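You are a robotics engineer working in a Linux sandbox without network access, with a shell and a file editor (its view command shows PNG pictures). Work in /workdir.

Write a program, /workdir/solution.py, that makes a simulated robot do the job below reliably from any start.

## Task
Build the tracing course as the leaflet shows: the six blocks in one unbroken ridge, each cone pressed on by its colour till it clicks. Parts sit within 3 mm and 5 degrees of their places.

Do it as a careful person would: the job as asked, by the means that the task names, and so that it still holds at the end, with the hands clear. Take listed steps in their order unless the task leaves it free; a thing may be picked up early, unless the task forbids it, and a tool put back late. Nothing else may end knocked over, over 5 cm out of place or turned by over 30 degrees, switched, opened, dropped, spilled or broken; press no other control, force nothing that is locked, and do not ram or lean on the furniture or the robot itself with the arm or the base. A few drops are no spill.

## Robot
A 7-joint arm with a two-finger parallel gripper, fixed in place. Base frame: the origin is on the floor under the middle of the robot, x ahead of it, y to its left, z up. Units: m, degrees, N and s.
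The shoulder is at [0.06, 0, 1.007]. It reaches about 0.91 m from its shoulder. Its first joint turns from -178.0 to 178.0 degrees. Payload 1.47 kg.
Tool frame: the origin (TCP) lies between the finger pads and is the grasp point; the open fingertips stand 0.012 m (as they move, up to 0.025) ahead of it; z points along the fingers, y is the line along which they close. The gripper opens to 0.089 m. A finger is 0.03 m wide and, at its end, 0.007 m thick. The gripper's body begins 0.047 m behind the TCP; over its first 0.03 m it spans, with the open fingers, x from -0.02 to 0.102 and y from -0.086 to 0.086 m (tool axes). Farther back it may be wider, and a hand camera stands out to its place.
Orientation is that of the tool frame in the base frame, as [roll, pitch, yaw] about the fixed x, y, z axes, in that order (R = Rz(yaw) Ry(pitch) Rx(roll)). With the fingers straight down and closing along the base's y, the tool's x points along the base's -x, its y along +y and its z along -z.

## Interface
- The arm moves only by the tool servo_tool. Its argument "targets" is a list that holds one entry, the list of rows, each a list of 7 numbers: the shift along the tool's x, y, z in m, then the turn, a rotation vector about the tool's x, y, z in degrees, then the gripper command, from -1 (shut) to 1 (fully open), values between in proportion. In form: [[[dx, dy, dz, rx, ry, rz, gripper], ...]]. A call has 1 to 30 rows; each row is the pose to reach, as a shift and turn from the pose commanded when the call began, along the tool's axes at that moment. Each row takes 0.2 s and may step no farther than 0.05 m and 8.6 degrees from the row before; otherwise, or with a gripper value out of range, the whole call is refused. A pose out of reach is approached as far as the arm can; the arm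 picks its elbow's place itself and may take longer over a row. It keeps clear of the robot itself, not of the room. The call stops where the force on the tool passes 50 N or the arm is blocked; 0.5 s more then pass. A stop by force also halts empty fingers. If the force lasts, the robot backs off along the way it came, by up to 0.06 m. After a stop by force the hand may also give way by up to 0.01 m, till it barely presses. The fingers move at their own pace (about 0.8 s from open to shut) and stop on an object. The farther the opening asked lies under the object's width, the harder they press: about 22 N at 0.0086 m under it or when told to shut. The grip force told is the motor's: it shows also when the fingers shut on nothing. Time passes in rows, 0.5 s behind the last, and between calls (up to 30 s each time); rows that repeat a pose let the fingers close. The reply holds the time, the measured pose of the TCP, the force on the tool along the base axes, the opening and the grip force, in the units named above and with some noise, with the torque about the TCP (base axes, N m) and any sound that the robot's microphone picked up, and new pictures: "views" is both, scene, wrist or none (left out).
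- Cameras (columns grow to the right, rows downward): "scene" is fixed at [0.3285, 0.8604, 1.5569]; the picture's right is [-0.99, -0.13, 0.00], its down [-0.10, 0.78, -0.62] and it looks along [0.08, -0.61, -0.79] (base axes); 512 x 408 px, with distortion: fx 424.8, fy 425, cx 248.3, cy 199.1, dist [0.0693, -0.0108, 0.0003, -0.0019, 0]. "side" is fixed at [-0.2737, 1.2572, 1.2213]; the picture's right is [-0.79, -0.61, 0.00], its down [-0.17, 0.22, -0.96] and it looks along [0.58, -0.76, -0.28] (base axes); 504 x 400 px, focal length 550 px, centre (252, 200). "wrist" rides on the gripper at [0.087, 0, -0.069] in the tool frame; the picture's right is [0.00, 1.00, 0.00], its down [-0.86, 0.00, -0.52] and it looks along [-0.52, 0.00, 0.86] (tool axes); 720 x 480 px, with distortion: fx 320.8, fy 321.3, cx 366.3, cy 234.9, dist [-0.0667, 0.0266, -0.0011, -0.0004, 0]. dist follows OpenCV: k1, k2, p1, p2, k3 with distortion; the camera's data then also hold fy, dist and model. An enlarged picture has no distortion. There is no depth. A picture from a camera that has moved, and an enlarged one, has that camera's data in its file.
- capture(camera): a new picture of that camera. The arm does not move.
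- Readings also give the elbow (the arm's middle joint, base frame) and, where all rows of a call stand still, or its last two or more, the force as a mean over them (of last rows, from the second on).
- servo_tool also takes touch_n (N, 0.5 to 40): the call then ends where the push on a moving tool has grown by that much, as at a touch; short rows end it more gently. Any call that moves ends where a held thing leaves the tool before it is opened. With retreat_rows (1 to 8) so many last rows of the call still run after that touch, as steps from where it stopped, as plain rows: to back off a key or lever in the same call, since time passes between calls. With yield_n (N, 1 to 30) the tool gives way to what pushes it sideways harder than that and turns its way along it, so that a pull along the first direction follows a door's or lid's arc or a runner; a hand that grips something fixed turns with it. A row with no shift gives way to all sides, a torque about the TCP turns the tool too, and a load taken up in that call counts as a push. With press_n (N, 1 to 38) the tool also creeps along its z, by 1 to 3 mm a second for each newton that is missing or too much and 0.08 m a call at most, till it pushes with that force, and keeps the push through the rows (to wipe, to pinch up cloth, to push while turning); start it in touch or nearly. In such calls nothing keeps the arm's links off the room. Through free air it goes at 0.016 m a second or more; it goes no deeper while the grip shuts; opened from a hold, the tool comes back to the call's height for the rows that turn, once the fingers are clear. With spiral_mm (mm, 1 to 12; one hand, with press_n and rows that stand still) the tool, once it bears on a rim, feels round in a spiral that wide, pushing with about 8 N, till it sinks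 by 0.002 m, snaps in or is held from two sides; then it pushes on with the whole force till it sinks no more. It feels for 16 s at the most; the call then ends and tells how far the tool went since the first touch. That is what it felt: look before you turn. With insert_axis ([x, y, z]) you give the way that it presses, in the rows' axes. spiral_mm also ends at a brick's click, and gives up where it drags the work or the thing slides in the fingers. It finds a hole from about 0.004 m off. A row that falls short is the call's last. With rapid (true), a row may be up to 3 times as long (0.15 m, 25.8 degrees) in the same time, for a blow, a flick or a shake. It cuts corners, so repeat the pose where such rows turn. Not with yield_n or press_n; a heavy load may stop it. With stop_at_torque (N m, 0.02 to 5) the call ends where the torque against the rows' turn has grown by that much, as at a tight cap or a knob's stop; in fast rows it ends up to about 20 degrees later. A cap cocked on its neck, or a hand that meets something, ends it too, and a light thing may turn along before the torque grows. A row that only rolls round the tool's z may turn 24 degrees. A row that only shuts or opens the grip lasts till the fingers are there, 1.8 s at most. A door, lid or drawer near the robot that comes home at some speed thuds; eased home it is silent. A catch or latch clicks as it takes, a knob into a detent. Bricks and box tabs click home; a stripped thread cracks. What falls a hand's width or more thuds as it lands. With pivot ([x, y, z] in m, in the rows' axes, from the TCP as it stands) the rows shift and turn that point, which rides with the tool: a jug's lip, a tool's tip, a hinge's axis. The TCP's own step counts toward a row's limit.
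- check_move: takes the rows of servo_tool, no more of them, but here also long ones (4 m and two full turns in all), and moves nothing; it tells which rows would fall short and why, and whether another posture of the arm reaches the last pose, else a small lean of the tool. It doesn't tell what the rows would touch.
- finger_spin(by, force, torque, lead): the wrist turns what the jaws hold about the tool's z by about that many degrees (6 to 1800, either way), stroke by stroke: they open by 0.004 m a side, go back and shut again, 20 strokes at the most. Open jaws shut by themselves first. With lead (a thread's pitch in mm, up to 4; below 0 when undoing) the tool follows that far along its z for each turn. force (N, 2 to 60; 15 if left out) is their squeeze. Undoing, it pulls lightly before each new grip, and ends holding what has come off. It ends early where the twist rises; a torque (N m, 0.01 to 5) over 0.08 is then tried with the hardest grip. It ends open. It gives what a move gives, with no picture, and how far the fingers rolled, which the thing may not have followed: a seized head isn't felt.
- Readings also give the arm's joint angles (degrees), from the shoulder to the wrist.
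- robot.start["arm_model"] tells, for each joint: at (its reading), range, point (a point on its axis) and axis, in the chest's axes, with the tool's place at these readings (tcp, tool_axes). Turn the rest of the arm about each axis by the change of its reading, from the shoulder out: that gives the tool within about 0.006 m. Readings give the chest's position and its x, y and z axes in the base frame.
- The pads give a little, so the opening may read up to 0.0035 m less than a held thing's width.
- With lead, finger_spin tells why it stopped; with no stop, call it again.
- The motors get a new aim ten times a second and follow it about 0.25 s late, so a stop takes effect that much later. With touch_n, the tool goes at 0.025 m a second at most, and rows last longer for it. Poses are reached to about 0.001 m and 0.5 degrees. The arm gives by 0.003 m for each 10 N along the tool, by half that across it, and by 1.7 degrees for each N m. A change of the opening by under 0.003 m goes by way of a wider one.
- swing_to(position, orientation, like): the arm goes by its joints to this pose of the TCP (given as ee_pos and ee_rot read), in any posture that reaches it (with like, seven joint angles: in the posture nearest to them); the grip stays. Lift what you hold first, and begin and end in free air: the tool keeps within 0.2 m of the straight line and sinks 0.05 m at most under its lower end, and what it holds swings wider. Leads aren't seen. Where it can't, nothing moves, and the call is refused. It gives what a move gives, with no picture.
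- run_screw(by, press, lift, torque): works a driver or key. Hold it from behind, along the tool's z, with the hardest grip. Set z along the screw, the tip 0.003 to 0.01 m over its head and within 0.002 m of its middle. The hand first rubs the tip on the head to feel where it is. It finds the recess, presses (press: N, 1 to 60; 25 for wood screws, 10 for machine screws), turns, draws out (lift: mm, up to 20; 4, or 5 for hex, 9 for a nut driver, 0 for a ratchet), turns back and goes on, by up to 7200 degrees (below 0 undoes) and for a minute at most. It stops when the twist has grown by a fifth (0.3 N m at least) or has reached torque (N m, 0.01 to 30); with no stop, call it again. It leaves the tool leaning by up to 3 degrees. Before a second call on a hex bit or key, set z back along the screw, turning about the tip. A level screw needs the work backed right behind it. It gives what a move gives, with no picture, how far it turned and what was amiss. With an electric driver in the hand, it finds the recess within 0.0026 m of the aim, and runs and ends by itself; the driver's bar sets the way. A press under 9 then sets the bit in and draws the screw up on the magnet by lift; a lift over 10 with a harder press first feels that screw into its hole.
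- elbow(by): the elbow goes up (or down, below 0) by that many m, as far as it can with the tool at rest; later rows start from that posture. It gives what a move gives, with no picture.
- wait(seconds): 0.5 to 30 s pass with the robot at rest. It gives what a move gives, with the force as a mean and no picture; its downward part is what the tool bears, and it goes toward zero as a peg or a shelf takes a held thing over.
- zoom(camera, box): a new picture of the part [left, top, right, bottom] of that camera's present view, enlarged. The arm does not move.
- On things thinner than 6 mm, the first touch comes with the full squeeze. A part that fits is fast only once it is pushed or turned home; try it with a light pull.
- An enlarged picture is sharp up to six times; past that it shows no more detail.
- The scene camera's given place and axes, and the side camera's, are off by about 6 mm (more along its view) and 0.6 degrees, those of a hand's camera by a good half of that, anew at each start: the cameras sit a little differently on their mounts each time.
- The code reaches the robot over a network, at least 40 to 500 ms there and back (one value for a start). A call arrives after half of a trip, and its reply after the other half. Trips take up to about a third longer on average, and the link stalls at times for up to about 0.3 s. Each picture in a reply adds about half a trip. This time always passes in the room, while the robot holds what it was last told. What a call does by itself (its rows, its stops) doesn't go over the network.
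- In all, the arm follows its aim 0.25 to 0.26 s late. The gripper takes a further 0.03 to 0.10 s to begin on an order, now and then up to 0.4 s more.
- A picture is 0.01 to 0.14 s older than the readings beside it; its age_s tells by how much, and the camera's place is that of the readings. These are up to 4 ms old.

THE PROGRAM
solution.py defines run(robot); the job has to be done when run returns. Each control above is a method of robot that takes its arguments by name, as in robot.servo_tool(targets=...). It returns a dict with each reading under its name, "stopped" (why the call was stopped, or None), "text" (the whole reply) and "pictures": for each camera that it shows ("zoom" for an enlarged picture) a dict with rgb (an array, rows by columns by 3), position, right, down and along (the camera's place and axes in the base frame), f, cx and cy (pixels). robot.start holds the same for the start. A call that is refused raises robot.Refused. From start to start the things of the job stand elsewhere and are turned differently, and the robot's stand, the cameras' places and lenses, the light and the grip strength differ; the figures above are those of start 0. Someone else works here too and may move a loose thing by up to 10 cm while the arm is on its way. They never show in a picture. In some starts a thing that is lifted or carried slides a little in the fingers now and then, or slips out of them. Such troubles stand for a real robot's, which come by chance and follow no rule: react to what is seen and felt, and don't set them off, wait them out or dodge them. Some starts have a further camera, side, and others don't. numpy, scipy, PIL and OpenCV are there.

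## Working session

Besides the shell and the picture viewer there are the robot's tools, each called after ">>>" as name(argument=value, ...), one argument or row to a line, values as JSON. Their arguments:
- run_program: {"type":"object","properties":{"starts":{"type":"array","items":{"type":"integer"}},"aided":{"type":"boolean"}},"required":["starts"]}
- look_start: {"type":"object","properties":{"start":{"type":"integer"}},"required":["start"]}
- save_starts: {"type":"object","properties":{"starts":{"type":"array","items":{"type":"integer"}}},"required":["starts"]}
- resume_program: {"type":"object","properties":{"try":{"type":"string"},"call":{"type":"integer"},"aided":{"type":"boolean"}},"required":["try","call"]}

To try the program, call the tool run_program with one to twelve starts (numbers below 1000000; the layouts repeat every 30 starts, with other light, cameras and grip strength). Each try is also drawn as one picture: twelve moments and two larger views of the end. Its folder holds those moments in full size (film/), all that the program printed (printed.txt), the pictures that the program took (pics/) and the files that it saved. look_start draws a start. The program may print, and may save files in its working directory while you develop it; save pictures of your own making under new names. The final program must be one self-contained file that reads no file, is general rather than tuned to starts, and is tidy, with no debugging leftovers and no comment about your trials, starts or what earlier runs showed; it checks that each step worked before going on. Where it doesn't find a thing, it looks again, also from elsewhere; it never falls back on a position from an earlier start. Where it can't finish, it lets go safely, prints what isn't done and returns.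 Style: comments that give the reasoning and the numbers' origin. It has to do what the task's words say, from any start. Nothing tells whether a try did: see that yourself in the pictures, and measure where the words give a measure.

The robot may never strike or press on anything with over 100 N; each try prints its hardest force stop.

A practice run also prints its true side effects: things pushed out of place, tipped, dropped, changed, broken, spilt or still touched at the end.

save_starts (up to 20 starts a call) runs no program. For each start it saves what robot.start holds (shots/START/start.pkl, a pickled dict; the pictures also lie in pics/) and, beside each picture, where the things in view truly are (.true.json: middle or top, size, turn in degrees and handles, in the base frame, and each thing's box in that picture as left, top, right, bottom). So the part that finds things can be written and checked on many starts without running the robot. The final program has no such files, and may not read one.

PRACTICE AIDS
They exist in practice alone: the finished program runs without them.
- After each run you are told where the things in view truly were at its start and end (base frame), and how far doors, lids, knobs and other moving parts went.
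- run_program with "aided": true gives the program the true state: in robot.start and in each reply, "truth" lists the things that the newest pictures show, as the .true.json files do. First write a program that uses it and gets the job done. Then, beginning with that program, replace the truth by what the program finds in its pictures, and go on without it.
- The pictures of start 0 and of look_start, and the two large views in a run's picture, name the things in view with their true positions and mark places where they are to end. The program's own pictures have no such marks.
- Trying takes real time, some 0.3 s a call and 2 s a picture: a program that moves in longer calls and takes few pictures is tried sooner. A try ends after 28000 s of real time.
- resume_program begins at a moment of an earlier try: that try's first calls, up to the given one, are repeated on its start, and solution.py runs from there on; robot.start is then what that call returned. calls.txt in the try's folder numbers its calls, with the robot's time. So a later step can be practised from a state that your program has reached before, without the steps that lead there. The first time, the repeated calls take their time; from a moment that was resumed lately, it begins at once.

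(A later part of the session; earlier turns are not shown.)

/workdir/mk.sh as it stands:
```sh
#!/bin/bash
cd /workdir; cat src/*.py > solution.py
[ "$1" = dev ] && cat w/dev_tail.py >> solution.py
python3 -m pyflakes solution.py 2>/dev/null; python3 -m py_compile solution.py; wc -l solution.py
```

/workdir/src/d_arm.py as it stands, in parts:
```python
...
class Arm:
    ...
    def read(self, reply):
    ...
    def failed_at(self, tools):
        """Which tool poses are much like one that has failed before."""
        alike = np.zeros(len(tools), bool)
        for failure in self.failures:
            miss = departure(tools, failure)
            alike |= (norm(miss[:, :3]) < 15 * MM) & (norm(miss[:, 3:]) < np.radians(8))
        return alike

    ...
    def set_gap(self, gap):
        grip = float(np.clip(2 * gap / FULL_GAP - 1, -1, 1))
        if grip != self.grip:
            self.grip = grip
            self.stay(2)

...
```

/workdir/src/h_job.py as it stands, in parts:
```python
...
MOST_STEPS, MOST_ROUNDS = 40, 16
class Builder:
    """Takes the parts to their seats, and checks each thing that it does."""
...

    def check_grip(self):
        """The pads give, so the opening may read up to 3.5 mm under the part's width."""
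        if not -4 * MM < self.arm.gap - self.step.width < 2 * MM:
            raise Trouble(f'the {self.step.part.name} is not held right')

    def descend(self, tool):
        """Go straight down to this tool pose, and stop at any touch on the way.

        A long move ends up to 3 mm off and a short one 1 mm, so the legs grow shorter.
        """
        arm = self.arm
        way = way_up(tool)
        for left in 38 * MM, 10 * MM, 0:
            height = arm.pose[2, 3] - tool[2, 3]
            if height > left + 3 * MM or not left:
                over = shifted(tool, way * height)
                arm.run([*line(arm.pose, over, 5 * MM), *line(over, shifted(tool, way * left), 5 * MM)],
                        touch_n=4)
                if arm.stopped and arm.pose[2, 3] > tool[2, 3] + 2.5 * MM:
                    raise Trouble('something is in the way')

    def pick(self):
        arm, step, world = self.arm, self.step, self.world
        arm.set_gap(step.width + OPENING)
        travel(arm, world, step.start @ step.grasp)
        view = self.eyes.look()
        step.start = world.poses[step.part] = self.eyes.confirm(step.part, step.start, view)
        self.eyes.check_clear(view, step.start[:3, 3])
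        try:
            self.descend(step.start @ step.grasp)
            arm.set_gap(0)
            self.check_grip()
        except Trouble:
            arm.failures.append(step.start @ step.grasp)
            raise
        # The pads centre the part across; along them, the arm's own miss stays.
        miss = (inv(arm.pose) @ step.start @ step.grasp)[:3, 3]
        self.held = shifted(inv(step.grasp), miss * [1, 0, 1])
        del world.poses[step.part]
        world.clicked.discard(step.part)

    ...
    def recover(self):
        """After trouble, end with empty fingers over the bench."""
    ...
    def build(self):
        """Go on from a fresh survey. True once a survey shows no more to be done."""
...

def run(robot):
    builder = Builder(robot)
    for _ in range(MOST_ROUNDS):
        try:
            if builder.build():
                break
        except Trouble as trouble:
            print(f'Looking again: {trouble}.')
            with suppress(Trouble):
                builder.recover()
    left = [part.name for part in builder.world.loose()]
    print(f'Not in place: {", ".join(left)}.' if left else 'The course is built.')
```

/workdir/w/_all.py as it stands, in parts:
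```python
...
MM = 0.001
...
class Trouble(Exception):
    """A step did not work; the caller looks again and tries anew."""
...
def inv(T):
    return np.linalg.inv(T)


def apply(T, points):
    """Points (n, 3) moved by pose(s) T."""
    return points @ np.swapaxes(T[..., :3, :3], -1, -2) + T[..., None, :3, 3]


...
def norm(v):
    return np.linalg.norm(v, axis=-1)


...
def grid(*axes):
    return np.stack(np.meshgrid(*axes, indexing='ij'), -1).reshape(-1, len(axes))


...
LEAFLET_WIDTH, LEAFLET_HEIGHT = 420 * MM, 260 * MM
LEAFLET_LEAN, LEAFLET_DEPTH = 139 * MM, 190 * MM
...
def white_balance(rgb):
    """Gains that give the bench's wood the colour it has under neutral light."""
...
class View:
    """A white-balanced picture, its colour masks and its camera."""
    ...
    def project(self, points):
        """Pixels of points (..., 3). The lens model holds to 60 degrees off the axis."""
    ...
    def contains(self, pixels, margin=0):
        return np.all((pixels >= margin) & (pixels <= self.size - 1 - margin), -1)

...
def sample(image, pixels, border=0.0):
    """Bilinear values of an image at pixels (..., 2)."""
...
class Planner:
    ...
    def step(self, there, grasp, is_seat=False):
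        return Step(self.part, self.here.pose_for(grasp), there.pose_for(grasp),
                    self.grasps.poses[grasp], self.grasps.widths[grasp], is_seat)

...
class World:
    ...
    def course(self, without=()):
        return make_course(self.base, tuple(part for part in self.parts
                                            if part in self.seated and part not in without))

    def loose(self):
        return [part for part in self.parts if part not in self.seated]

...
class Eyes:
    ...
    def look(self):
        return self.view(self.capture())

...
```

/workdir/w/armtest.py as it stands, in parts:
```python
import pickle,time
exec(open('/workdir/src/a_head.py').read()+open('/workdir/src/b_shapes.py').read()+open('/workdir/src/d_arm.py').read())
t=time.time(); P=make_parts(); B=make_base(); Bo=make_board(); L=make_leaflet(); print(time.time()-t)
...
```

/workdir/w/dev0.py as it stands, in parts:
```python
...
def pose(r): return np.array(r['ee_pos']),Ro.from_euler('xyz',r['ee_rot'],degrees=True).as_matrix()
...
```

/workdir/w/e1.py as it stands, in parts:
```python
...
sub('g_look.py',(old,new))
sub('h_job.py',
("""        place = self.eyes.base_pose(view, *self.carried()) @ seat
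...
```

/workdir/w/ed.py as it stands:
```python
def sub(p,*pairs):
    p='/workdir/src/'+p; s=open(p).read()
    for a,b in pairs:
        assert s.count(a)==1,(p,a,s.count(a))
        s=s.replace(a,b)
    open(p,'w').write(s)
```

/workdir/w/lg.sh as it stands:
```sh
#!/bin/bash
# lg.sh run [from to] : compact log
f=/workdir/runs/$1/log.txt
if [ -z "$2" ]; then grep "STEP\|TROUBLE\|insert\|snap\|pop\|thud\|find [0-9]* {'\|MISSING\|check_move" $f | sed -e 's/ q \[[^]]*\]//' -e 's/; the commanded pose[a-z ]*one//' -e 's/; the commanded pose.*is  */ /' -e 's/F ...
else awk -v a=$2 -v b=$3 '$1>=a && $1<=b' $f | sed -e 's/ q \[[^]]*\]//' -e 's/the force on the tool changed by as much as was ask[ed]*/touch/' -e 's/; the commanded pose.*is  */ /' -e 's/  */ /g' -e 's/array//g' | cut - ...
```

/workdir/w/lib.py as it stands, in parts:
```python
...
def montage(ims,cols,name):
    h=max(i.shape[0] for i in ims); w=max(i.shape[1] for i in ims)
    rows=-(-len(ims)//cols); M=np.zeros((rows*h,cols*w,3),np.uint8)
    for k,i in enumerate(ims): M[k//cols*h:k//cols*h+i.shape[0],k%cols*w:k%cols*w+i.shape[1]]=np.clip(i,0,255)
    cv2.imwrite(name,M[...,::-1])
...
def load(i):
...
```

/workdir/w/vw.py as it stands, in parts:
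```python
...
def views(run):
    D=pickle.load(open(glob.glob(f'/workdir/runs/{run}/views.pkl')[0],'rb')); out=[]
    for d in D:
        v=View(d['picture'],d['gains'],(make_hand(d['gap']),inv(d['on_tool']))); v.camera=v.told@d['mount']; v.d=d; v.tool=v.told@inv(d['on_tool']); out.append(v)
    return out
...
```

```bash
cd /workdir/w && export OMP_NUM_THREADS=1 OPENBLAS_NUM_THREADS=1 && python3 - <<'E'
from ed import sub
sub('d_arm.py',("(norm(miss[:, :3]) < 15 * MM)","(norm(miss[:, :3]) < 20 * MM)"))
s=open('/workdir/src/h_job.py').read()
sub('h_job.py',
("""                if arm.stopped and arm.pose[2, 3] > tool[2, 3] + 2.5 * MM:
                    raise""","""                if arm.stopped and arm.pose[2, 3] > tool[2, 3] + 2.5 * MM:
                    arm.failures.append(tool)
                    raise"""),
("""        try:
            self.descend(step.start @ step.grasp)
            arm.set_gap(0)
            self.check_grip()
        except Trouble:
            arm.failures.append(step.start @ step.grasp)
            raise
""","""        tool = step.start @ step.grasp
        self.descend(tool)
        arm.set_gap(0)
        if not self.grips():
            arm.failures.append(tool)
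            raise Trouble(f'the {step.part.name} is not gripped right')
"""),
("(inv(arm.pose) @ step.start @ step.grasp)[:3, 3]","(inv(arm.pose) @ tool)[:3, 3]"),
('''    def check_grip(self):
        """The pads give, so the opening may read up to 3.5 mm under the part's width."""
        if not -4 * MM < self.arm.gap - self.step.width < 2 * MM:
            raise Trouble(f'the {self.step.part.name} is not held right')
''','''    def grips(self):
        """The pads give, so the opening may read up to 3.5 mm under the part's width."""
        return -4 * MM < self.arm.gap - self.step.width < 2 * MM
'''),
("""        self.check_grip()
        view = self.eyes.look()
""","""        if not self.grips():
            raise Trouble(f'the {self.step.part.name} has slipped')
        view = self.eyes.look()
"""),
(s[s.index("def run(robot):"):],'''def run(robot):
    builder = Builder(robot)
    for _ in range(MOST_ROUNDS):
        try:
            if builder.build():
                break
        except (Trouble, robot.Refused) as trouble:
            print(f'Looking again: {trouble}.')
            with suppress(Trouble, robot.Refused):
                builder.recover()
    else:
        print('Giving up, without a last look at the course.')
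    left = [part.name for part in builder.world.loose()]
    print(f'Not in place: {", ".join(left)}.' if left else 'All parts are in place.')
'''))
E
cat > t36.py <<'E'
from lib import *
F=pickle.load(open('fine.pkl','rb')); ims=[]
for i in range(30):
    st=pickle.load(open(f'/workdir/shots/{i}/start.pkl','rb')); L=F[i][1][2]
    D,T,V=load(i); V=V+[View(p,white_balance(p['rgb'])) for k,p in st['pictures'].items()]
    g=grid(np.linspace(1,0,140),np.linspace(-.21,.21,230)); P=np.c_[g[:,1],g[:,0]*LEAFLET_LEAN,g[:,0]*LEAFLET_HEIGHT+.005]; P=apply(L,P)
    def q(v):
        px=v.project(P); n=L[:3,:3]@[0,-.88,.47]
        if (v.camera[:3,3]-L[:3,3])@n<0: return -1
        c=px.reshape(140,230,2)[[0,0,-1,-1],[0,-1,-1,0]].astype(np.float32)
        return v.contains(px).mean()**4*min(cv2.contourArea(c),1e5)
    v=max(V,key=q); ims.append(sample(v.rgb,v.project(P)).reshape(140,230,3))
montage(ims,6,'m.png')
E
python3 t36.py
```

```text
(no output)
```

View /workdir/w/m.png

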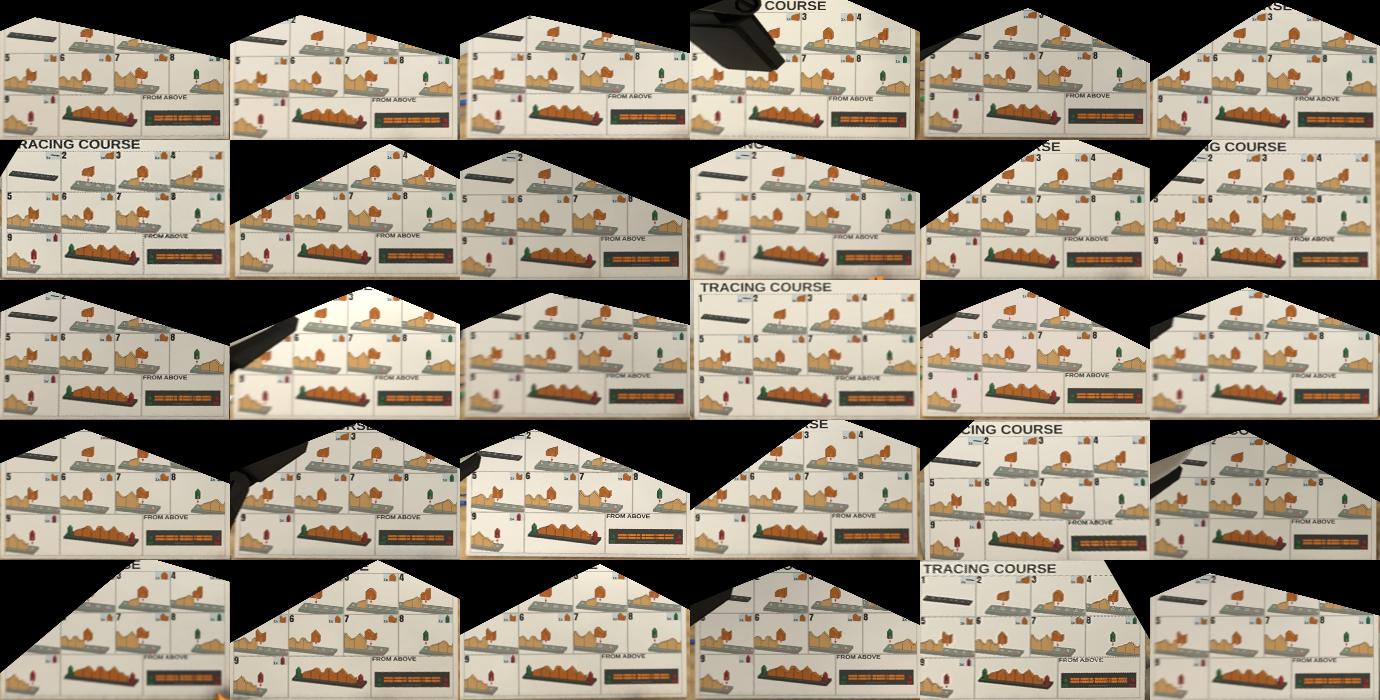

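```bash
cd /workdir && ./mk.sh dev
```

```text
2045 solution.py
```

>>> run_program(
  starts=[76,81,77,87,60,72,85,86,75,84],
  aided=true,
)

```text
start 76: the program ran to its end; ended at 554 s after 300 calls; force stops 0; side effects: none; picture: runs/022_start76/film.png
truly, at the start (base frame, m): course base middle [0.464, 0.382, 0.763], turned -92.0 degrees; ramp block middle [0.276, 0.195, 0.757], turned 14.0 degrees; arch block middle [0.559, 0.389, 0.775], turned -80.0 degrees; step block middle [0.358, 0.545, 0.757], turned -112.0 degrees; hollow block middle [0.567, 0.158, 0.751], turned -84.0 degrees; peak block middle [0.392, 0.385, 0.781], turned 92.0 degrees; wave block middle [0.59, 0.312, 0.769], turned -118.0 degrees; start cone middle [0.598, 0.534, 0.762], turned -137.0 degrees; finish cone middle [0.378, 0.265, 0.774], turned 72.0 degrees; course kit board middle [0.455, 0.344, 0.746], turned -88.0 degrees
truly, at the end (base frame, m): course base middle [0.464, 0.382, 0.763], turned -92.0 degrees; ramp block middle [0.467, 0.47, 0.781], turned -91.0 degrees; arch block middle [0.465, 0.435, 0.787], turned -91.0 degrees; step block middle [0.464, 0.4, 0.789], turned -92.0 degrees; hollow block middle [0.464, 0.365, 0.789], turned -92.0 degrees; peak block middle [0.462, 0.33, 0.793], turned -92.0 degrees; wave block middle [0.461, 0.295, 0.781], turned -92.0 degrees; start cone middle [0.468, 0.505, 0.786], turned -123.0 degrees; finish cone middle [0.46, 0.259, 0.786], turned 88.0 degrees; course kit board middle [0.455, 0.344, 0.746], turned -88.0 degrees; course leaflet middle [0.766, 0.411, 0.873], turned -82.0 degrees
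All parts are in place.
t 553.2 cpu 59 steps 13

start 81: the program ran to its end; ended at 436 s after 252 calls; force stops 0; side effects: none; picture: runs/022_start81/film.png
truly, at the start (base frame, m): course base middle [0.462, 0.398, 0.762], turned 88.0 degrees; ramp block middle [0.277, 0.377, 0.757], turned 98.0 degrees; arch block middle [0.555, 0.492, 0.775], turned -82.0 degrees; step block middle [0.432, 0.665, 0.757], turned -77.0 degrees; hollow block middle [0.594, 0.331, 0.777], turned -179.0 degrees; peak block middle [0.328, 0.515, 0.781], turned -152.0 degrees; wave block middle [0.604, 0.477, 0.769], turned 61.0 degrees; start cone middle [0.48, 0.64, 0.762], turned -10.0 degrees; finish cone middle [0.307, 0.423, 0.774], turned -16.0 degrees
truly, at the end (base frame, m): course base middle [0.462, 0.398, 0.762], turned 88.0 degrees; ramp block middle [0.46, 0.31, 0.779], turned 88.0 degrees; arch block middle [0.461, 0.345, 0.785], turned 88.0 degrees; step block middle [0.462, 0.38, 0.788], turned 88.0 degrees; hollow block middle [0.463, 0.415, 0.788], turned 88.0 degrees; peak block middle [0.464, 0.45, 0.792], turned 88.0 degrees; wave block middle [0.465, 0.485, 0.78], turned 88.0 degrees; start cone middle [0.459, 0.275, 0.784], turned 175.0 degrees; finish cone middle [0.465, 0.521, 0.786], turned 143.0 degrees; course kit board middle [0.45, 0.45, 0.746], turned -90.0 degrees
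All parts are in place.
t 435.7 cpu 49 steps 10

start 77: the program ran to its end; ended at 538 s after 285 calls; force stops 0; side effects: none; picture: runs/022_start77/film.png
truly, at the start (base frame, m): course base middle [0.403, -0.327, 0.762], turned 1.0 degrees; ramp block middle [0.171, -0.229, 0.769], turned 127.0 degrees; arch block middle [0.368, -0.457, 0.775], turned -173.0 degrees; step block middle [0.477, -0.258, 0.777], turned -92.0 degrees; hollow block middle [0.114, -0.54, 0.751], turned 138.0 degrees; peak block middle [0.386, -0.248, 0.781], turned -59.0 degrees; wave block middle [0.232, -0.416, 0.769], turned -115.0 degrees; start cone middle [0.448, -0.438, 0.774], turned -107.0 degrees; finish cone middle [0.274, -0.206, 0.774], turned -98.0 degrees; course kit board middle [0.327, -0.351, 0.746], turned 179.0 degrees; course leaflet middle [0.387, -0.655, 0.873], turned 176.0 degrees; green t-shirt middle [-0.193, -0.54, 0.765]
truly, at the end (base frame, m): course base middle [0.403, -0.327, 0.762], turned 1.0 degrees; ramp block middle [0.315, -0.329, 0.781], turned 1.0 degrees; arch block middle [0.35, -0.329, 0.786], turned 2.0 degrees; step block middle [0.386, -0.328, 0.788], turned 1.0 degrees; hollow block middle [0.42, -0.327, 0.788], turned 1.0 degrees; peak block middle [0.455, -0.326, 0.791], turned 1.0 degrees; wave block middle [0.491, -0.326, 0.779], turned 1.0 degrees; start cone middle [0.28, -0.33, 0.786], turned 169.0 degrees; finish cone middle [0.526, -0.325, 0.784], turned -38.0 degrees; course kit board middle [0.327, -0.351, 0.746], turned 179.0 degrees
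Looking again: stopped in row 7: the held thing left the tool; the commanded pose is now the measured one.
Looking again: the green cone does not show in the fingers.
All parts are in place.
t 537.4 cpu 60 steps 11

start 87: the program ran to its end; ended at 381 s after 225 calls; force stops 0; side effects: none; picture: runs/022_start87/film.png
truly, at the start (base frame, m): course base middle [0.464, 0.29, 0.763], turned -93.0 degrees; ramp block middle [0.344, 0.109, 0.751], turned -179.0 degrees; arch block middle [0.571, 0.326, 0.775], turned -85.0 degrees; step block middle [0.364, 0.456, 0.777], turned 86.0 degrees; hollow block middle [0.572, 0.132, 0.777], turned -72.0 degrees; peak block middle [0.379, 0.4, 0.781], turned -1.0 degrees; wave block middle [0.581, 0.206, 0.769], turned -99.0 degrees; start cone middle [0.517, 0.497, 0.762], turned -132.0 degrees; finish cone middle [0.316, 0.21, 0.774], turned 129.0 degrees; course kit board middle [0.464, 0.29, 0.746], turned -93.0 degrees; course leaflet middle [0.761, 0.298, 0.873], turned -91.0 degrees
truly, at the end (base frame, m): course base middle [0.464, 0.29, 0.763], turned -93.0 degrees; ramp block middle [0.469, 0.378, 0.781], turned -93.0 degrees; arch block middle [0.467, 0.343, 0.787], turned -93.0 degrees; step block middle [0.465, 0.308, 0.789], turned -93.0 degrees; hollow block middle [0.463, 0.273, 0.789], turned -93.0 degrees; peak block middle [0.461, 0.238, 0.793], turned -93.0 degrees; wave block middle [0.459, 0.203, 0.781], turned -93.0 degrees; start cone middle [0.471, 0.413, 0.786], turned -138.0 degrees; finish cone middle [0.457, 0.167, 0.786], turned 134.0 degrees; course kit board middle [0.464, 0.29, 0.746], turned -93.0 degrees; course leaflet middle [0.761, 0.298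, 0.873], turned -91.0 degrees
All parts are in place.
t 380.6 cpu 42 steps 9

start 60: the program ran to its end; ended at 471 s after 263 calls; force stops 0; side effects: none; picture: runs/022_start60/film.png
truly, at the start (base frame, m): course base middle [0.436, 0.131, 0.751], turned 6.0 degrees; ramp block middle [0.248, 0.218, 0.769], turned -143.0 degrees; arch block middle [0.505, 0.392, 0.775], turned -82.0 degrees; step block middle [0.326, 0.582, 0.754], turned 93.0 degrees; hollow block middle [0.483, 0.206, 0.777], turned 18.0 degrees; peak block middle [0.251, 0.378, 0.781], turned 66.0 degrees; wave block middle [0.521, 0.274, 0.769], turned 17.0 degrees; start cone middle [0.542, 0.545, 0.762], turned -115.0 degrees; finish cone middle [0.412, 0.278, 0.774], turned -16.0 degrees; course kit board middle [0.4, 0.35, 0.746], turned -90.0 degrees
truly, at the end (base frame, m): course base middle [0.436, 0.131, 0.751], turned 6.0 degrees; ramp block middle [0.349, 0.122, 0.769], turned 6.0 degrees; arch block middle [0.384, 0.125, 0.775], turned 5.0 degrees; step block middle [0.418, 0.129, 0.777], turned 5.0 degrees; hollow block middle [0.453, 0.132, 0.777], turned 4.0 degrees; peak block middle [0.488, 0.136, 0.781], turned 5.0 degrees; wave block middle [0.522, 0.139, 0.769], turned 6.0 degrees; start cone middle [0.313, 0.119, 0.774], turned 22.0 degrees; finish cone middle [0.558, 0.143, 0.774], turned 103.0 degrees; course kit board middle [0.4, 0.35, 0.746], turned -90.0 degrees; course leaflet middle [0.719, 0.387, 0.873], turned -99.0 degrees
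Looking again: stopped in row 30: the held thing left the tool; the commanded pose is now the measured one.
All parts are in place.
t 471.0 cpu 54 steps 10

start 72: the program ran to its end; ended at 457 s after 269 calls; force stops 0; side effects: none; picture: runs/022_start72/film.png
truly, at the start (base frame, m): course base middle [0.4, 0.5, 0.763], turned -90.0 degrees; ramp block middle [0.27, 0.387, 0.769], turned 30.0 degrees; arch block middle [0.505, 0.542, 0.775], turned -82.0 degrees; step block middle [0.357, 0.685, 0.765], turned 86.0 degrees; hollow block middle [0.488, 0.31, 0.765], turned 87.0 degrees; peak block middle [0.312, 0.613, 0.781], turned -123.0 degrees; wave block middle [0.51, 0.428, 0.769], turned -18.0 degrees; start cone middle [0.462, 0.65, 0.774], turned 105.0 degrees; finish cone middle [0.231, 0.446, 0.762], turned -179.0 degrees; course kit board middle [0.4, 0.5, 0.746], turned -90.0 degrees
truly, at the end (base frame, m): course base middle [0.4, 0.5, 0.763], turned -90.0 degrees; ramp block middle [0.399, 0.588, 0.781], turned -90.0 degrees; arch block middle [0.399, 0.553, 0.787], turned -90.0 degrees; step block middle [0.399, 0.518, 0.789], turned -90.0 degrees; hollow block middle [0.4, 0.482, 0.789], turned -90.0 degrees; peak block middle [0.4, 0.448, 0.793], turned -90.0 degrees; wave block middle [0.399, 0.413, 0.781], turned -90.0 degrees; start cone middle [0.4, 0.623, 0.786], turned 125.0 degrees; finish cone middle [0.4, 0.377, 0.786], turned -92.0 degrees; course kit board middle [0.4, 0.5, 0.746], turned -90.0 degrees
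Looking again: stopped in row 1: the held thing left the tool; the commanded pose is now the measured one.
All parts are in place.
t 456.6 cpu 54 steps 11

start 85: the program ran to its end; ended at 496 s after 272 calls; force stops 0; side effects: none; picture: runs/022_start85/film.png
truly, at the start (base frame, m): course base middle [0.45, 0.4, 0.763], turned -90.0 degrees; ramp block middle [0.345, 0.278, 0.769], turned 85.0 degrees; arch block middle [0.555, 0.442, 0.775], turned -82.0 degrees; step block middle [0.359, 0.598, 0.765], turned 34.0 degrees; hollow block middle [0.556, 0.31, 0.777], turned -104.0 degrees; peak block middle [0.391, 0.51, 0.781], turned 93.0 degrees; wave block middle [0.632, 0.335, 0.751], turned 86.0 degrees; start cone middle [0.628, 0.597, 0.749], turned -4.0 degrees; finish cone middle [0.518, 0.377, 0.774], turned -41.0 degrees
truly, at the end (base frame, m): course base middle [0.45, 0.4, 0.763], turned -90.0 degrees; ramp block middle [0.45, 0.488, 0.781], turned -90.0 degrees; arch block middle [0.45, 0.453, 0.787], turned -90.0 degrees; step block middle [0.45, 0.418, 0.789], turned -90.0 degrees; hollow block middle [0.45, 0.383, 0.789], turned -90.0 degrees; peak block middle [0.45, 0.348, 0.793], turned -90.0 degrees; wave block middle [0.45, 0.312, 0.781], turned -90.0 degrees; start cone middle [0.45, 0.523, 0.786], turned -72.0 degrees; finish cone middle [0.45, 0.277, 0.786], turned -129.0 degrees; course kit board middle [0.45, 0.4, 0.746], turned -90.0 degrees; course leaflet middle [0.752, 0.414, 0.873], turned -85.0 degrees
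All parts are in place.
t 495.8 cpu 53 steps 12

start 86: the program ran to its end; ended at 558 s after 292 calls; force stops 0; side effects: none; picture: runs/022_start86/film.png
truly, at the start (base frame, m): course base middle [0.43, 0.28, 0.762], turned -98.0 degrees; ramp block middle [0.293, 0.242, 0.769], turned -14.0 degrees; arch block middle [0.549, 0.397, 0.775], turned -81.0 degrees; step block middle [0.353, 0.581, 0.754], turned 83.0 degrees; hollow block middle [0.646, 0.2, 0.757], turned -63.0 degrees; peak block middle [0.324, 0.381, 0.781], turned 173.0 degrees; wave block middle [0.601, 0.333, 0.769], turned -34.0 degrees; start cone middle [0.44, 0.547, 0.749], turned -2.0 degrees; finish cone middle [0.267, 0.285, 0.749], turned -91.0 degrees; course kit board middle [0.444, 0.353, 0.746], turned -89.0 degrees
truly, at the end (base frame, m): course base middle [0.429, 0.279, 0.762], turned -98.0 degrees; ramp block middle [0.441, 0.366, 0.781], turned -98.0 degrees; arch block middle [0.436, 0.331, 0.786], turned -97.0 degrees; step block middle [0.431, 0.296, 0.788], turned -98.0 degrees; hollow block middle [0.427, 0.261, 0.788], turned -98.0 degrees; peak block middle [0.422, 0.227, 0.791], turned -98.0 degrees; wave block middle [0.418, 0.192, 0.779], turned -98.0 degrees; start cone middle [0.446, 0.401, 0.786], turned -107.0 degrees; finish cone middle [0.413, 0.157, 0.784], turned -131.0 degrees; course kit board middle [0.444, 0.353, 0.746], turned -89.0 degrees; course leaflet middle [0.766, 0.33, 0.873], turned -84.0 degrees
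Looking again: the hollow block is not gripped right.
All parts are in place.
t 557.4 cpu 61 steps 12

start 75: the program ran to its end; ended at 491 s after 227 calls; force stops 0; side effects: none; picture: runs/022_start75/film.png
truly, at the start (base frame, m): course base middle [0.487, 0.603, 0.751], turned 178.0 degrees; ramp block middle [0.411, 0.305, 0.769], turned 75.0 degrees; arch block middle [0.555, 0.442, 0.775], turned -82.0 degrees; step block middle [0.304, 0.556, 0.777], turned 83.0 degrees; hollow block middle [0.554, 0.189, 0.751], turned 163.0 degrees; peak block middle [0.275, 0.477, 0.769], turned -88.0 degrees; wave block middle [0.487, 0.392, 0.769], turned 145.0 degrees; start cone middle [0.49, 0.495, 0.774], turned 82.0 degrees; finish cone middle [0.275, 0.378, 0.762], turned 1.0 degrees; course kit board middle [0.45, 0.399, 0.746], turned -90.0 degrees
truly, at the end (base frame, m): course base middle [0.487, 0.602, 0.751], turned 178.0 degrees; ramp block middle [0.575, 0.599, 0.769], turned 177.0 degrees; arch block middle [0.54, 0.6, 0.775], turned 178.0 degrees; step block middle [0.505, 0.602, 0.777], turned 177.0 degrees; hollow block middle [0.47, 0.603, 0.777], turned 178.0 degrees; peak block middle [0.435, 0.604, 0.781], turned 177.0 degrees; wave block middle [0.4, 0.606, 0.769], turned 177.0 degrees; start cone middle [0.61, 0.597, 0.774], turned -29.0 degrees; finish cone middle [0.364, 0.607, 0.774], turned 10.0 degrees; course kit board middle [0.45, 0.399, 0.746], turned -90.0 degrees
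All parts are in place.
t 489.9 cpu 45 steps 9

start 84: the program ran to its end; ended at 497 s after 253 calls; force stops 0; side effects: none; picture: runs/022_start84/film.png
truly, at the start (base frame, m): course base middle [0.346, -0.345, 0.761], turned -165.0 degrees; ramp block middle [0.415, -0.239, 0.769], turned 91.0 degrees; arch block middle [0.542, -0.455, 0.775], turned -172.0 degrees; step block middle [0.634, -0.212, 0.777], turned -40.0 degrees; hollow block middle [0.329, -0.527, 0.76], turned -9.0 degrees; peak block middle [0.542, -0.242, 0.781], turned 6.0 degrees; wave block middle [0.454, -0.504, 0.769], turned -21.0 degrees; start cone middle [0.69, -0.442, 0.762], turned -100.0 degrees; finish cone middle [0.482, -0.197, 0.774], turned 74.0 degrees; course kit board middle [0.5, -0.35, 0.746], turned 180.0 degrees; green t-shirt middle [-0.043, -0.54, 0.765]; course leaflet middle [0.508, -0.668, 0.873], turned 170.0 degrees
truly, at the end (base frame, m): course base middle [0.336, -0.343, 0.761], turned -163.0 degrees; ramp block middle [0.42, -0.317, 0.781], turned -163.0 degrees; arch block middle [0.386, -0.327, 0.786], turned -164.0 degrees; step block middle [0.352, -0.337, 0.787], turned -163.0 degrees; hollow block middle [0.319, -0.348, 0.787], turned -163.0 degrees; peak block middle [0.286, -0.358, 0.79], turned -163.0 degrees; wave block middle [0.252, -0.369, 0.777], turned -163.0 degrees; start cone middle [0.453, -0.306, 0.786], turned -53.0 degrees; finish cone middle [0.218, -0.38, 0.782], turned 165.0 degrees; course kit board middle [0.5, -0.35, 0.746], turned -180.0 degrees; course leaflet middle [0.508, -0.668, 0.873], turned 170.0 degrees
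All parts are in place.
t 496.7 cpu 48 steps 10
```

```bash
cd /workdir/w; for r in 84 77 86; do echo == $r; ./lg.sh 022_start$r | grep -v "find "; done; grep -h "insert False" ../runs/022*/log.txt; grep -c "spiral_mm" ../runs/022*/log.txt
```

```text
== 84
 62.7 STEP ramp block seat 0 -1 22
 107.3 insert True rel [-0.9 0.1 -1.4] [ 0. 0.1 -0.1]
 110.3 STEP arch block seat 0 -1 22
 147.6 insert True rel [ 0.4 -2.9 -0.5] [ 0.2 -0.1 0.5]
 150.6 STEP step block seat 0 -1 22
 199.9 insert True rel [ 5.7 -3.9 -1.2] [ 1.3 -1. 0.8]
 202.9 STEP hollow block park -5 10 34
 242.8 STEP hollow block park -30 60 34
 275.8 STEP hollow block seat 0 -1 22
 316.7 insert True rel [-0.7 -0.5 -0.8] [-0.1 0.4 0. ]
 319.6 STEP peak block seat 0 -1 22
 352.8 insert True rel [-0.7 -0.8 -0.1] [-0.2 0.1 -0.1]
 355.7 STEP wave block seat 0 -1 22
 390.4 insert True rel [ 0.8 -0.6 -3.8] [0.1 1.7 0. ]
 393.3 STEP green cone seat 20 21 19
 427.2 #210 servo 3 {'press_n': 4, 'spiral_mm': 3} [ 458.5 -305.7 802.2] stopped in row 3: it sank and bears again, or is held from two sides; snap
 427.2 insert True rel [ 2.2 -0.1 -1.1] [ 0.3 -0.5 0.2]
 430.1 STEP red cone seat 0 -1 19
 467.5 #232 servo 8 {'press_n': 12} [ 214. -380.2 788.3] L 0 0 miss [ 0.4 0.3 -8.9] 0.5 snap
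 469.2 insert True rel [ 0.9 -0.3 -8. ] [ 0.1 -0.3 0.4]
== 77
 29.6 STEP ramp block seat 0 -1 22
 82.0 insert True rel [ 0.2 0.9 -1. ] [ 0.3 0.3 -0.3]
 85.2 STEP arch block seat 0 -1 22
 125.3 insert True rel [1.9 0.9 0.6] [-0. -0.4 -0.1]
 128.2 STEP step block seat 0 -1 22
 161.4 insert True rel [ 0.5 1.2 -0.9] [ 0.3 -0.4 -0.4]
 164.5 STEP hollow block park -40 50 34
 201.4 STEP hollow block seat 0 -1 22
 237.2 insert True rel [ 1.1 0.9 -0.3] [-0.1 -0.2 -0.2]
 240.3 STEP peak block seat 0 -1 22
 256.9 TROUBLE stopped in row 7: the held thing left the tool
 280.4 STEP peak block seat 0 -1 22
 323.2 insert True rel [1.1 0.6 0.1] [-0.2 -0.3 0. ]
 326.4 STEP wave block seat 0 -1 22
 363.2 insert True rel [ 1.5 0.7 -0.1] [ 0.1 -0.4 -0.3]
 366.4 STEP green cone seat 0 1 19
 387.0 TROUBLE the green cone does not show in the fingers
 394.1 TROUBLE the green cone does not show in the fingers
 425.5 STEP green cone seat 0 1 19
 466.8 #241 servo 3 {'press_n': 4, 'spiral_mm': 3} [ 276.8 -330.3 795.8] stopped in row 3: it sank and bears again, or is held from two sides; snap
 466.8 insert True rel [ 1.6 0.2 -1.5] [ 0.3 -1.1 -0.1]
 469.9 STEP red cone seat 0 -1 19
 506.7 #263 servo 3 {'press_n': 4, 'spiral_mm': 3} [ 530. -324.2 794.2] stopped in row 3: it sank and bears again, or is held from two sides; snap
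 506.7 insert True rel [ 0.2 -1.4 -1. ] [ 0.2 -0.2 -0.1]
== 86
 26.8 STEP ramp block seat 0 -1 22
 77.6 insert True rel [-1.8 0.3 -0.6] [-0.1 0.3 0.1]
 80.6 STEP arch block seat 0 -1 22
 125.1 insert True rel [0.6 1. 0.8] [-0.3 0.1 0.6]
 128.1 STEP step block park -9 30 22
 165.5 STEP step block seat 70 -21 22
 203.9 insert True rel [-0.1 0.6 -0. ] [ 0.2 -0.2 0.2]
 206.9 STEP hollow block park 0 0 22
 228.0 TROUBLE the hollow block is not gripped right
 255.3 STEP hollow block park -30 60 22
 301.9 STEP hollow block seat 0 -1 22
 336.7 insert True rel [-0.2 0.3 0.1] [0.3 0.4 0.1]
 339.9 STEP peak block seat 0 -1 22
 383.1 insert True rel [-0.3 0.1 0.2] [-0. 0.2 0.1]
 386.1 STEP wave block seat 0 -1 22
 417.3 insert True rel [-0.3 0.8 0.6] [ 0.1 0.1 -0.4]
 420.3 STEP green cone park 0 0 19
 455.4 STEP green cone seat 70 -19 19
 492.1 #251 servo 3 {'press_n': 4, 'spiral_mm': 3} [447.7 416.4 799.8] stopped in row 3: it sank and bears again, or is held from two sides; snap
 492.1 insert True rel [-0.2 -0.9 -0.2] [-0.4 0.4 -0.1]
 495.0 STEP red cone seat 60 -31 19
 529.1 #272 servo 21 {'touch_n': 3} [410.5 137.1 798.6] stopped in row 19: the force on the tool changed by as much as was ask snap
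 529.1 insert True rel [ 0.2 -1. 0.6] [-0.3 -0.2 0.1]
 260.0    insert False rel [ 0.6  0.4 12.2] [-0.2 -0.4 -0.3]
 275.4    insert False rel [ 1.3 -0.5 12.9] [ 0.  -0.3 -0.2]
../runs/022_start60/log.txt:5
../runs/022_start72/log.txt:4
../runs/022_start75/log.txt:4
../runs/022_start76/log.txt:4
../runs/022_start77/log.txt:8
../runs/022_start81/log.txt:8
../runs/022_start84/log.txt:5
../runs/022_start85/log.txt:8
../runs/022_start86/log.txt:4
../runs/022_start87/log.txt:8
```

```bash
cd /workdir/w && ./lg.sh 022_start84 125 203 | grep -v "view\|judge"; echo; ./lg.sh 022_start84 376 394 | grep -v "view\|judge"; ./lg.sh 022_start84 450 473 | grep -v "view\|judge"; python3 - <<'E'
import pickle
D=pickle.load(open('/workdir/runs/022_start84/views.pkl','rb'))
last=None
for i,d in enumerate(D):
    t=d['truth'].get('course base')
    if t and (t['centre'],t.get('tilt'))!=last: print(i,d['t'],t['centre'],t.get('tilt'),t.get('turn',t.get('yaw'))); last=(t['centre'],t.get('tilt'))
E
```

```text
 126.6 #65 servo 14 [ 392.1 -333.3 872.3] F [0.9 0.2 0. ] gap 0.022 L 200 7 miss [-1. -1.2 -0.8] 0.2 
 126.6 held (([-1.1, 0.7, 0.5]), ([-0.2, -0.2, 0.2]), 'err [ 2. 1.6 -1.3] tilt 1/1')
 126.6 base [ 0.6 0.3 -0.1] [-0. -0. -0.1]
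 128.8 #67 servo 5 {'touch_n': 4} [ 388.8 -334.2 859. ] F [-0.5 0.3 -0.2] gap 0.022 L 14 0 miss [ 0.2 -0.1 0.5] 0.3 
 131.1 #68 servo 8 {'touch_n': 4} [ 388. -333.8 829.8] F [ 0.4 -0.2 0.1] gap 0.022 L 29 0 miss [-0.6 0.4 -0.7] 0.3 
 132.6 #69 servo 4 {'touch_n': 4} [ 388.8 -333.1 821.2] F [ 0.4 0.7 -0.6] gap 0.022 L 9 0 miss [0.2 1.2 0.7] 0.2 
 132.6 held (([ 0. , -0.1, -0. ]), ([ 0.2, -0.1, 0.1]), 'err [ 1.7 1.7 -1.3] tilt 1/1')
 132.6 base [-0.5 -0.2 -0.2] [-0. 0. 0.2]
 135.8 #71 servo 19 {'touch_n': 3} [ 393. -332.9 810.6] F [ 0.2 0.4 -0.5] gap 0.022 stopped in row 11: touch 
 147.6 #72 servo 3 {'press_n': 4, 'spiral_mm': 3} [ 391.2 -330.3 803.8] F [-0.2 0.1 3.2] gap 0.022 stopped in row 3: it sank and bears again, or is held from two sides; 
 147.6 insert True rel [ 0.4 -2.9 -0.5] [ 0.2 -0.1 0.5]
 148.9 #73 servo 2 [ 391.2 -330.3 803.8] F [-0.1 -0.4 0.2] gap 0.0319 L 0 0 miss [0. 0. 0.] 0.0 
 150.6 #74 servo 5 [ 391.9 -331. 866.1] F [-0.1 0.7 -0.8] gap 0.0319 L 62 0 miss [ 0.8 -0.9 0. ] 0.1 
 150.6 base [ 2.2 -2.7 0.1] [-0.1 -0. 1.3]
 150.6 confirm arch block moved [ 0.8 0.6 -0.2] [-0.1 -0.8 -0.8] err [ 0.7 0.2 -0.4] tilt 2/1
 150.6 STEP step block seat 0 -1 22
 156.0 #77 servo 18 [ 640. -216.3 865.3] F [-0.3 -0.1 0.4] gap 0.0319 L 273 125 miss [-0.2 0.7 -0.5] 0.3 
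 156.0 confirm step block moved [-1.6 1. -0.9] [-0.2 0.2 -0.6] err [ 0.1 -0.1 0.4] tilt 0/0
 158.8 #79 servo 9 {'touch_n': 4} [ 638.7 -215.9 830.2] F [ 0.8 -1.1 1.1] gap 0.0319 L 34 1 miss [-0.1 -0.1 -1.1] 0.5 
 161.1 #80 servo 8 {'touch_n': 4} [ 638.8 -215.3 803.9] F [-0.1 -0.5 0.5] gap 0.0319 L 27 0 miss [0.1 0.6 0.6] 0.1 
 162.8 #81 servo 5 {'touch_n': 4} [ 638.6 -216.6 793.6] F [ 0. 0.6 -0.2] gap 0.0319 L 11 0 miss [-0.1 -0.6 0.3] 0.1 
 164.2 #82 servo 2 [ 638.6 -216.5 793.7] F [-0.1 -0.1 0.1] gap 0.022 L 0 0 miss [0. 0.1 0.1] 0.0 
 165.6 #83 servo 3 [ 639.3 -215.6 813.8] F [ 0.2 0.6 -0.1] gap 0.022 L 21 0 miss [ 0.7 0.8 -0.7] 0.1 
 171.1 #85 servo 23 [ 354.3 -342.2 882.8] F [-0.8 0.2 0.2] gap 0.022 L 319 124 miss [ 0.1 -1.6 0.8] 0.4 
 171.1 held (([-2.8, 0.6, 1.4]), ([0.1, 0.3, 0.1]), 'err [ 2.1 1. -0.8] tilt 0/1')
 171.1 base [0.1 0.1 0.3] [ 0.1 -0. 0.3]
 174.1 #87 servo 8 {'touch_n': 4} [ 348.2 -342.8 861.3] F [-0.1 0. -0.6] gap 0.022 L 24 1 miss [-0.1 0.3 1.6] 0.2 
 176.4 #88 servo 8 {'touch_n': 4} [ 348.9 -342.9 830.7] F [ 0.4 -0.2 -0.8] gap 0.022 L 30 0 miss [ 0.6 0.1 -1. ] 0.3 
 177.8 #89 servo 4 {'touch_n': 4} [ 348.5 -343.1 822. ] F [ 0.9 0.4 -0.3] gap 0.022 L 9 0 miss [ 0.2 -0.1 0.3] 0.3 
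 177.8 held (([ 0.5, -0.1, -0.1]), ([0.1, 0.3, 0.1]), 'err [ 2.2 1. -1.4] tilt 1/1')
 177.8 base [-0.4 0.2 -0.3] [ 0.1 0. -0.2]
 181.3 #91 servo 19 {'touch_n': 3} [ 352.5 -342.2 811.6] F [0.8 0.1 0.6] gap 0.022 stopped in row 12: touch 
 199.9 #92 servo 3 {'press_n': 4, 'spiral_mm': 3} [ 346.1 -338.7 804.1] F [0.3 0.6 3.2] gap 0.022 stopped in row 3: it sank and bears again, or is held from two sides; 
 199.9 insert True rel [ 5.7 -3.9 -1.2] [ 1.3 -1. 0.8]
 201.2 #93 servo 2 [ 346.1 -338.7 804.1] F [0.3 0.1 0.1] gap 0.0325 L 0 0 miss [0. 0. 0.] 0.0 
 202.9 #94 servo 5 [ 346.7 -336.7 866.2] F [-0.4 0.1 0.1] gap 0.0325 L 62 0 miss [ 1. 0.6 -0.4] 0.1 
 202.9 base [ 7. -3.6 0.4] [ 0.2 -0. 0.4]
 202.9 confirm step block moved [ 0.5 0.6 -0.4] [ 0.1 -0.4 0.6] err [0.5 0.3 0.8] tilt 1/1
 202.9 STEP hollow block park -5 10 34

 376.6 #183 servo 21 [ 247.6 -367.3 874.7] F [-0.4 0.6 -0.3] gap 0.0219 L 261 142 miss [-0.3 -0.3 -1.3] 0.2 
 376.6 held (([-1.3, 0.6, 0. ]), ([ 0. , -0.3, 0.1]), 'err [-0. 0.8 1.1] tilt 1/1')
 376.6 base [-0.2 1. 0.2] [ 0.1 -0. 0.1]
 379.6 #185 servo 8 {'touch_n': 4} [ 244.2 -368.9 848.6] F [-0.2 0.8 0.8] gap 0.0219 L 27 0 miss [-0.3 1. 0.6] 0.3 
 381.9 #186 servo 8 {'touch_n': 4} [ 244.8 -370.4 820.7] F [ 0.3 -0.1 0.2] gap 0.0219 L 29 0 miss [ 0.3 -0.3 0.7] 0.2 
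 383.5 #187 servo 5 {'touch_n': 4} [ 245. -370.9 809.3] F [ 0.1 -0.5 -0.2] gap 0.0219 L 11 0 miss [ 0.5 -0.8 -0.7] 0.2 
 383.5 held (([ 0.2, -0. , -0.1]), ([0. , 0.1, 0. ]), 'err [0. 1. 0.8] tilt 1/1')
 383.5 base [-0.3 0.2 -0.8] [-0. 0.1 0. ]
 387.0 #189 servo 19 {'touch_n': 3} [ 247.7 -369.1 799.6] F [-2.6 -0.3 0.9] gap 0.0219 stopped in row 12: touch 
 390.4 #190 servo 3 {'press_n': 4, 'spiral_mm': 3} [ 246.4 -369.3 789.2] F [-1.7 -0.1 1.8] gap 0.0219 stopped in row 3: it sank and bears again, or is held from two sides; 
 390.4 insert True rel [ 0.8 -0.6 -3.8] [0.1 1.7 0. ]
 391.7 #191 servo 2 [ 246.4 -369.3 789.2] F [ 0.1 -0.1 0.2] gap 0.0317 L 0 0 miss [0. 0. 0.] 0.0 
 393.3 #192 servo 5 [ 245.5 -369. 866.2] F [-0.1 0.7 0.2] gap 0.0317 L 77 0 miss [-0.7 -0.3 -0.5] 0.0 
 393.3 base [ 0.3 -0.1 0.2] [ 0.1 -0. 0. ]
 393.3 confirm wave block moved [ 0.4 -0.1 -0.3] [ 0.6 -0.6 0.1] err [1.2 0.4 0.5] tilt 2/1
 393.3 STEP green cone seat 20 21 19
 452.1 #225 servo 22 [ 319.6 -315.4 878.6] F [ 0.5 0.3 -0.6] gap 0.0186 L 215 168 miss [ 0.4 -1.3 -0.1] 0.4 
 455.6 #226 servo 14 [ 213.6 -376.3 850.6] F [ 0.6 -0.4 0.1] gap 0.0186 L 126 100 miss [ 0.4 0.9 -0.9] 0.3 
 455.6 held (([-1.3, 0.5, 2.8]), ([ 0.1, -0.3, 0. ]), 'err [ 1.6 0.9 -1.5] tilt 2/2')
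 455.6 base [-0.3 1.7 -0.1] [ 0.1 -0. 0.4]
 458.8 #228 servo 9 {'touch_n': 4} [ 210.5 -381.8 824.1] F [-0.4 0.5 -0.2] gap 0.0186 L 28 1 miss [ 0.5 -1.2 1.1] 0.1 
 460.4 #229 servo 5 {'touch_n': 4} [ 209.6 -380. 813.3] F [ 0.8 -0.5 0.3] gap 0.0186 L 11 0 miss [-0.4 0.7 0.3] 0.2 
 460.4 held (([-0.5, 0. , 0.4]), ([ 0. , 0.1, -0. ]), 'err [ 3. 1.4 -1.3] tilt 1/1')
 460.4 base [-0.1 0.3 -0.4] [-0. 0. 0.1]
 465.2 #231 servo 20 {'touch_n': 3} [ 213.6 -380.5 797.2] F [0. 0.1 0.3] gap 0.0186 stopped in row 18: touch 
 467.5 #232 servo 8 {'press_n': 12} [ 214. -380.2 788.3] F [-0.5 4.1 8.4] gap 0.0186 L 0 0 miss [ 0.4 0.3 -8.9] 0.5 snap
 469.2 #233 servo 5 {'press_n': 1} [ 213.7 -380.6 789.1] F [1. 1.3 1.8] gap 0.0186 L 0 0 miss [-0.3 -0.4 0.8] 0.1 
 469.2 insert True rel [ 0.9 -0.3 -8. ] [ 0.1 -0.3 0.4]
 470.5 #234 servo 2 [ 213.6 -380.8 788.3] F [0.4 0.1 0.3] gap 0.0286 L 0 0 miss [-0.1 -0.2 -0.8] 0.1 
 472.2 #235 servo 5 [ 214.2 -379.8 866.1] F [-0.3 0.4 -0.5] gap 0.0286 L 78 0 miss [ 0.7 0.6 -0.1] 0.0 
 472.2 base [0.7 1.3 0.4] [ 0.1 -0. 0.5]
 472.2 confirm red cone moved [ 0. 0.2 -0.1] [ 0.3 -0. 0. ] err [0.9 0.7 0.9] tilt 1/1
0 28.0 [0.346, -0.345, 0.761] 1 -165.0
15 150.6 [0.344, -0.344, 0.761] 1 -164.0
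19 202.9 [0.337, -0.343, 0.761] 1 -163.0
23 267.5 [0.336, -0.343, 0.761] 1 -163.0
39 430.1 [0.337, -0.343, 0.761] 1 -163.0
43 472.2 [0.336, -0.343, 0.761] 1 -163.0
```

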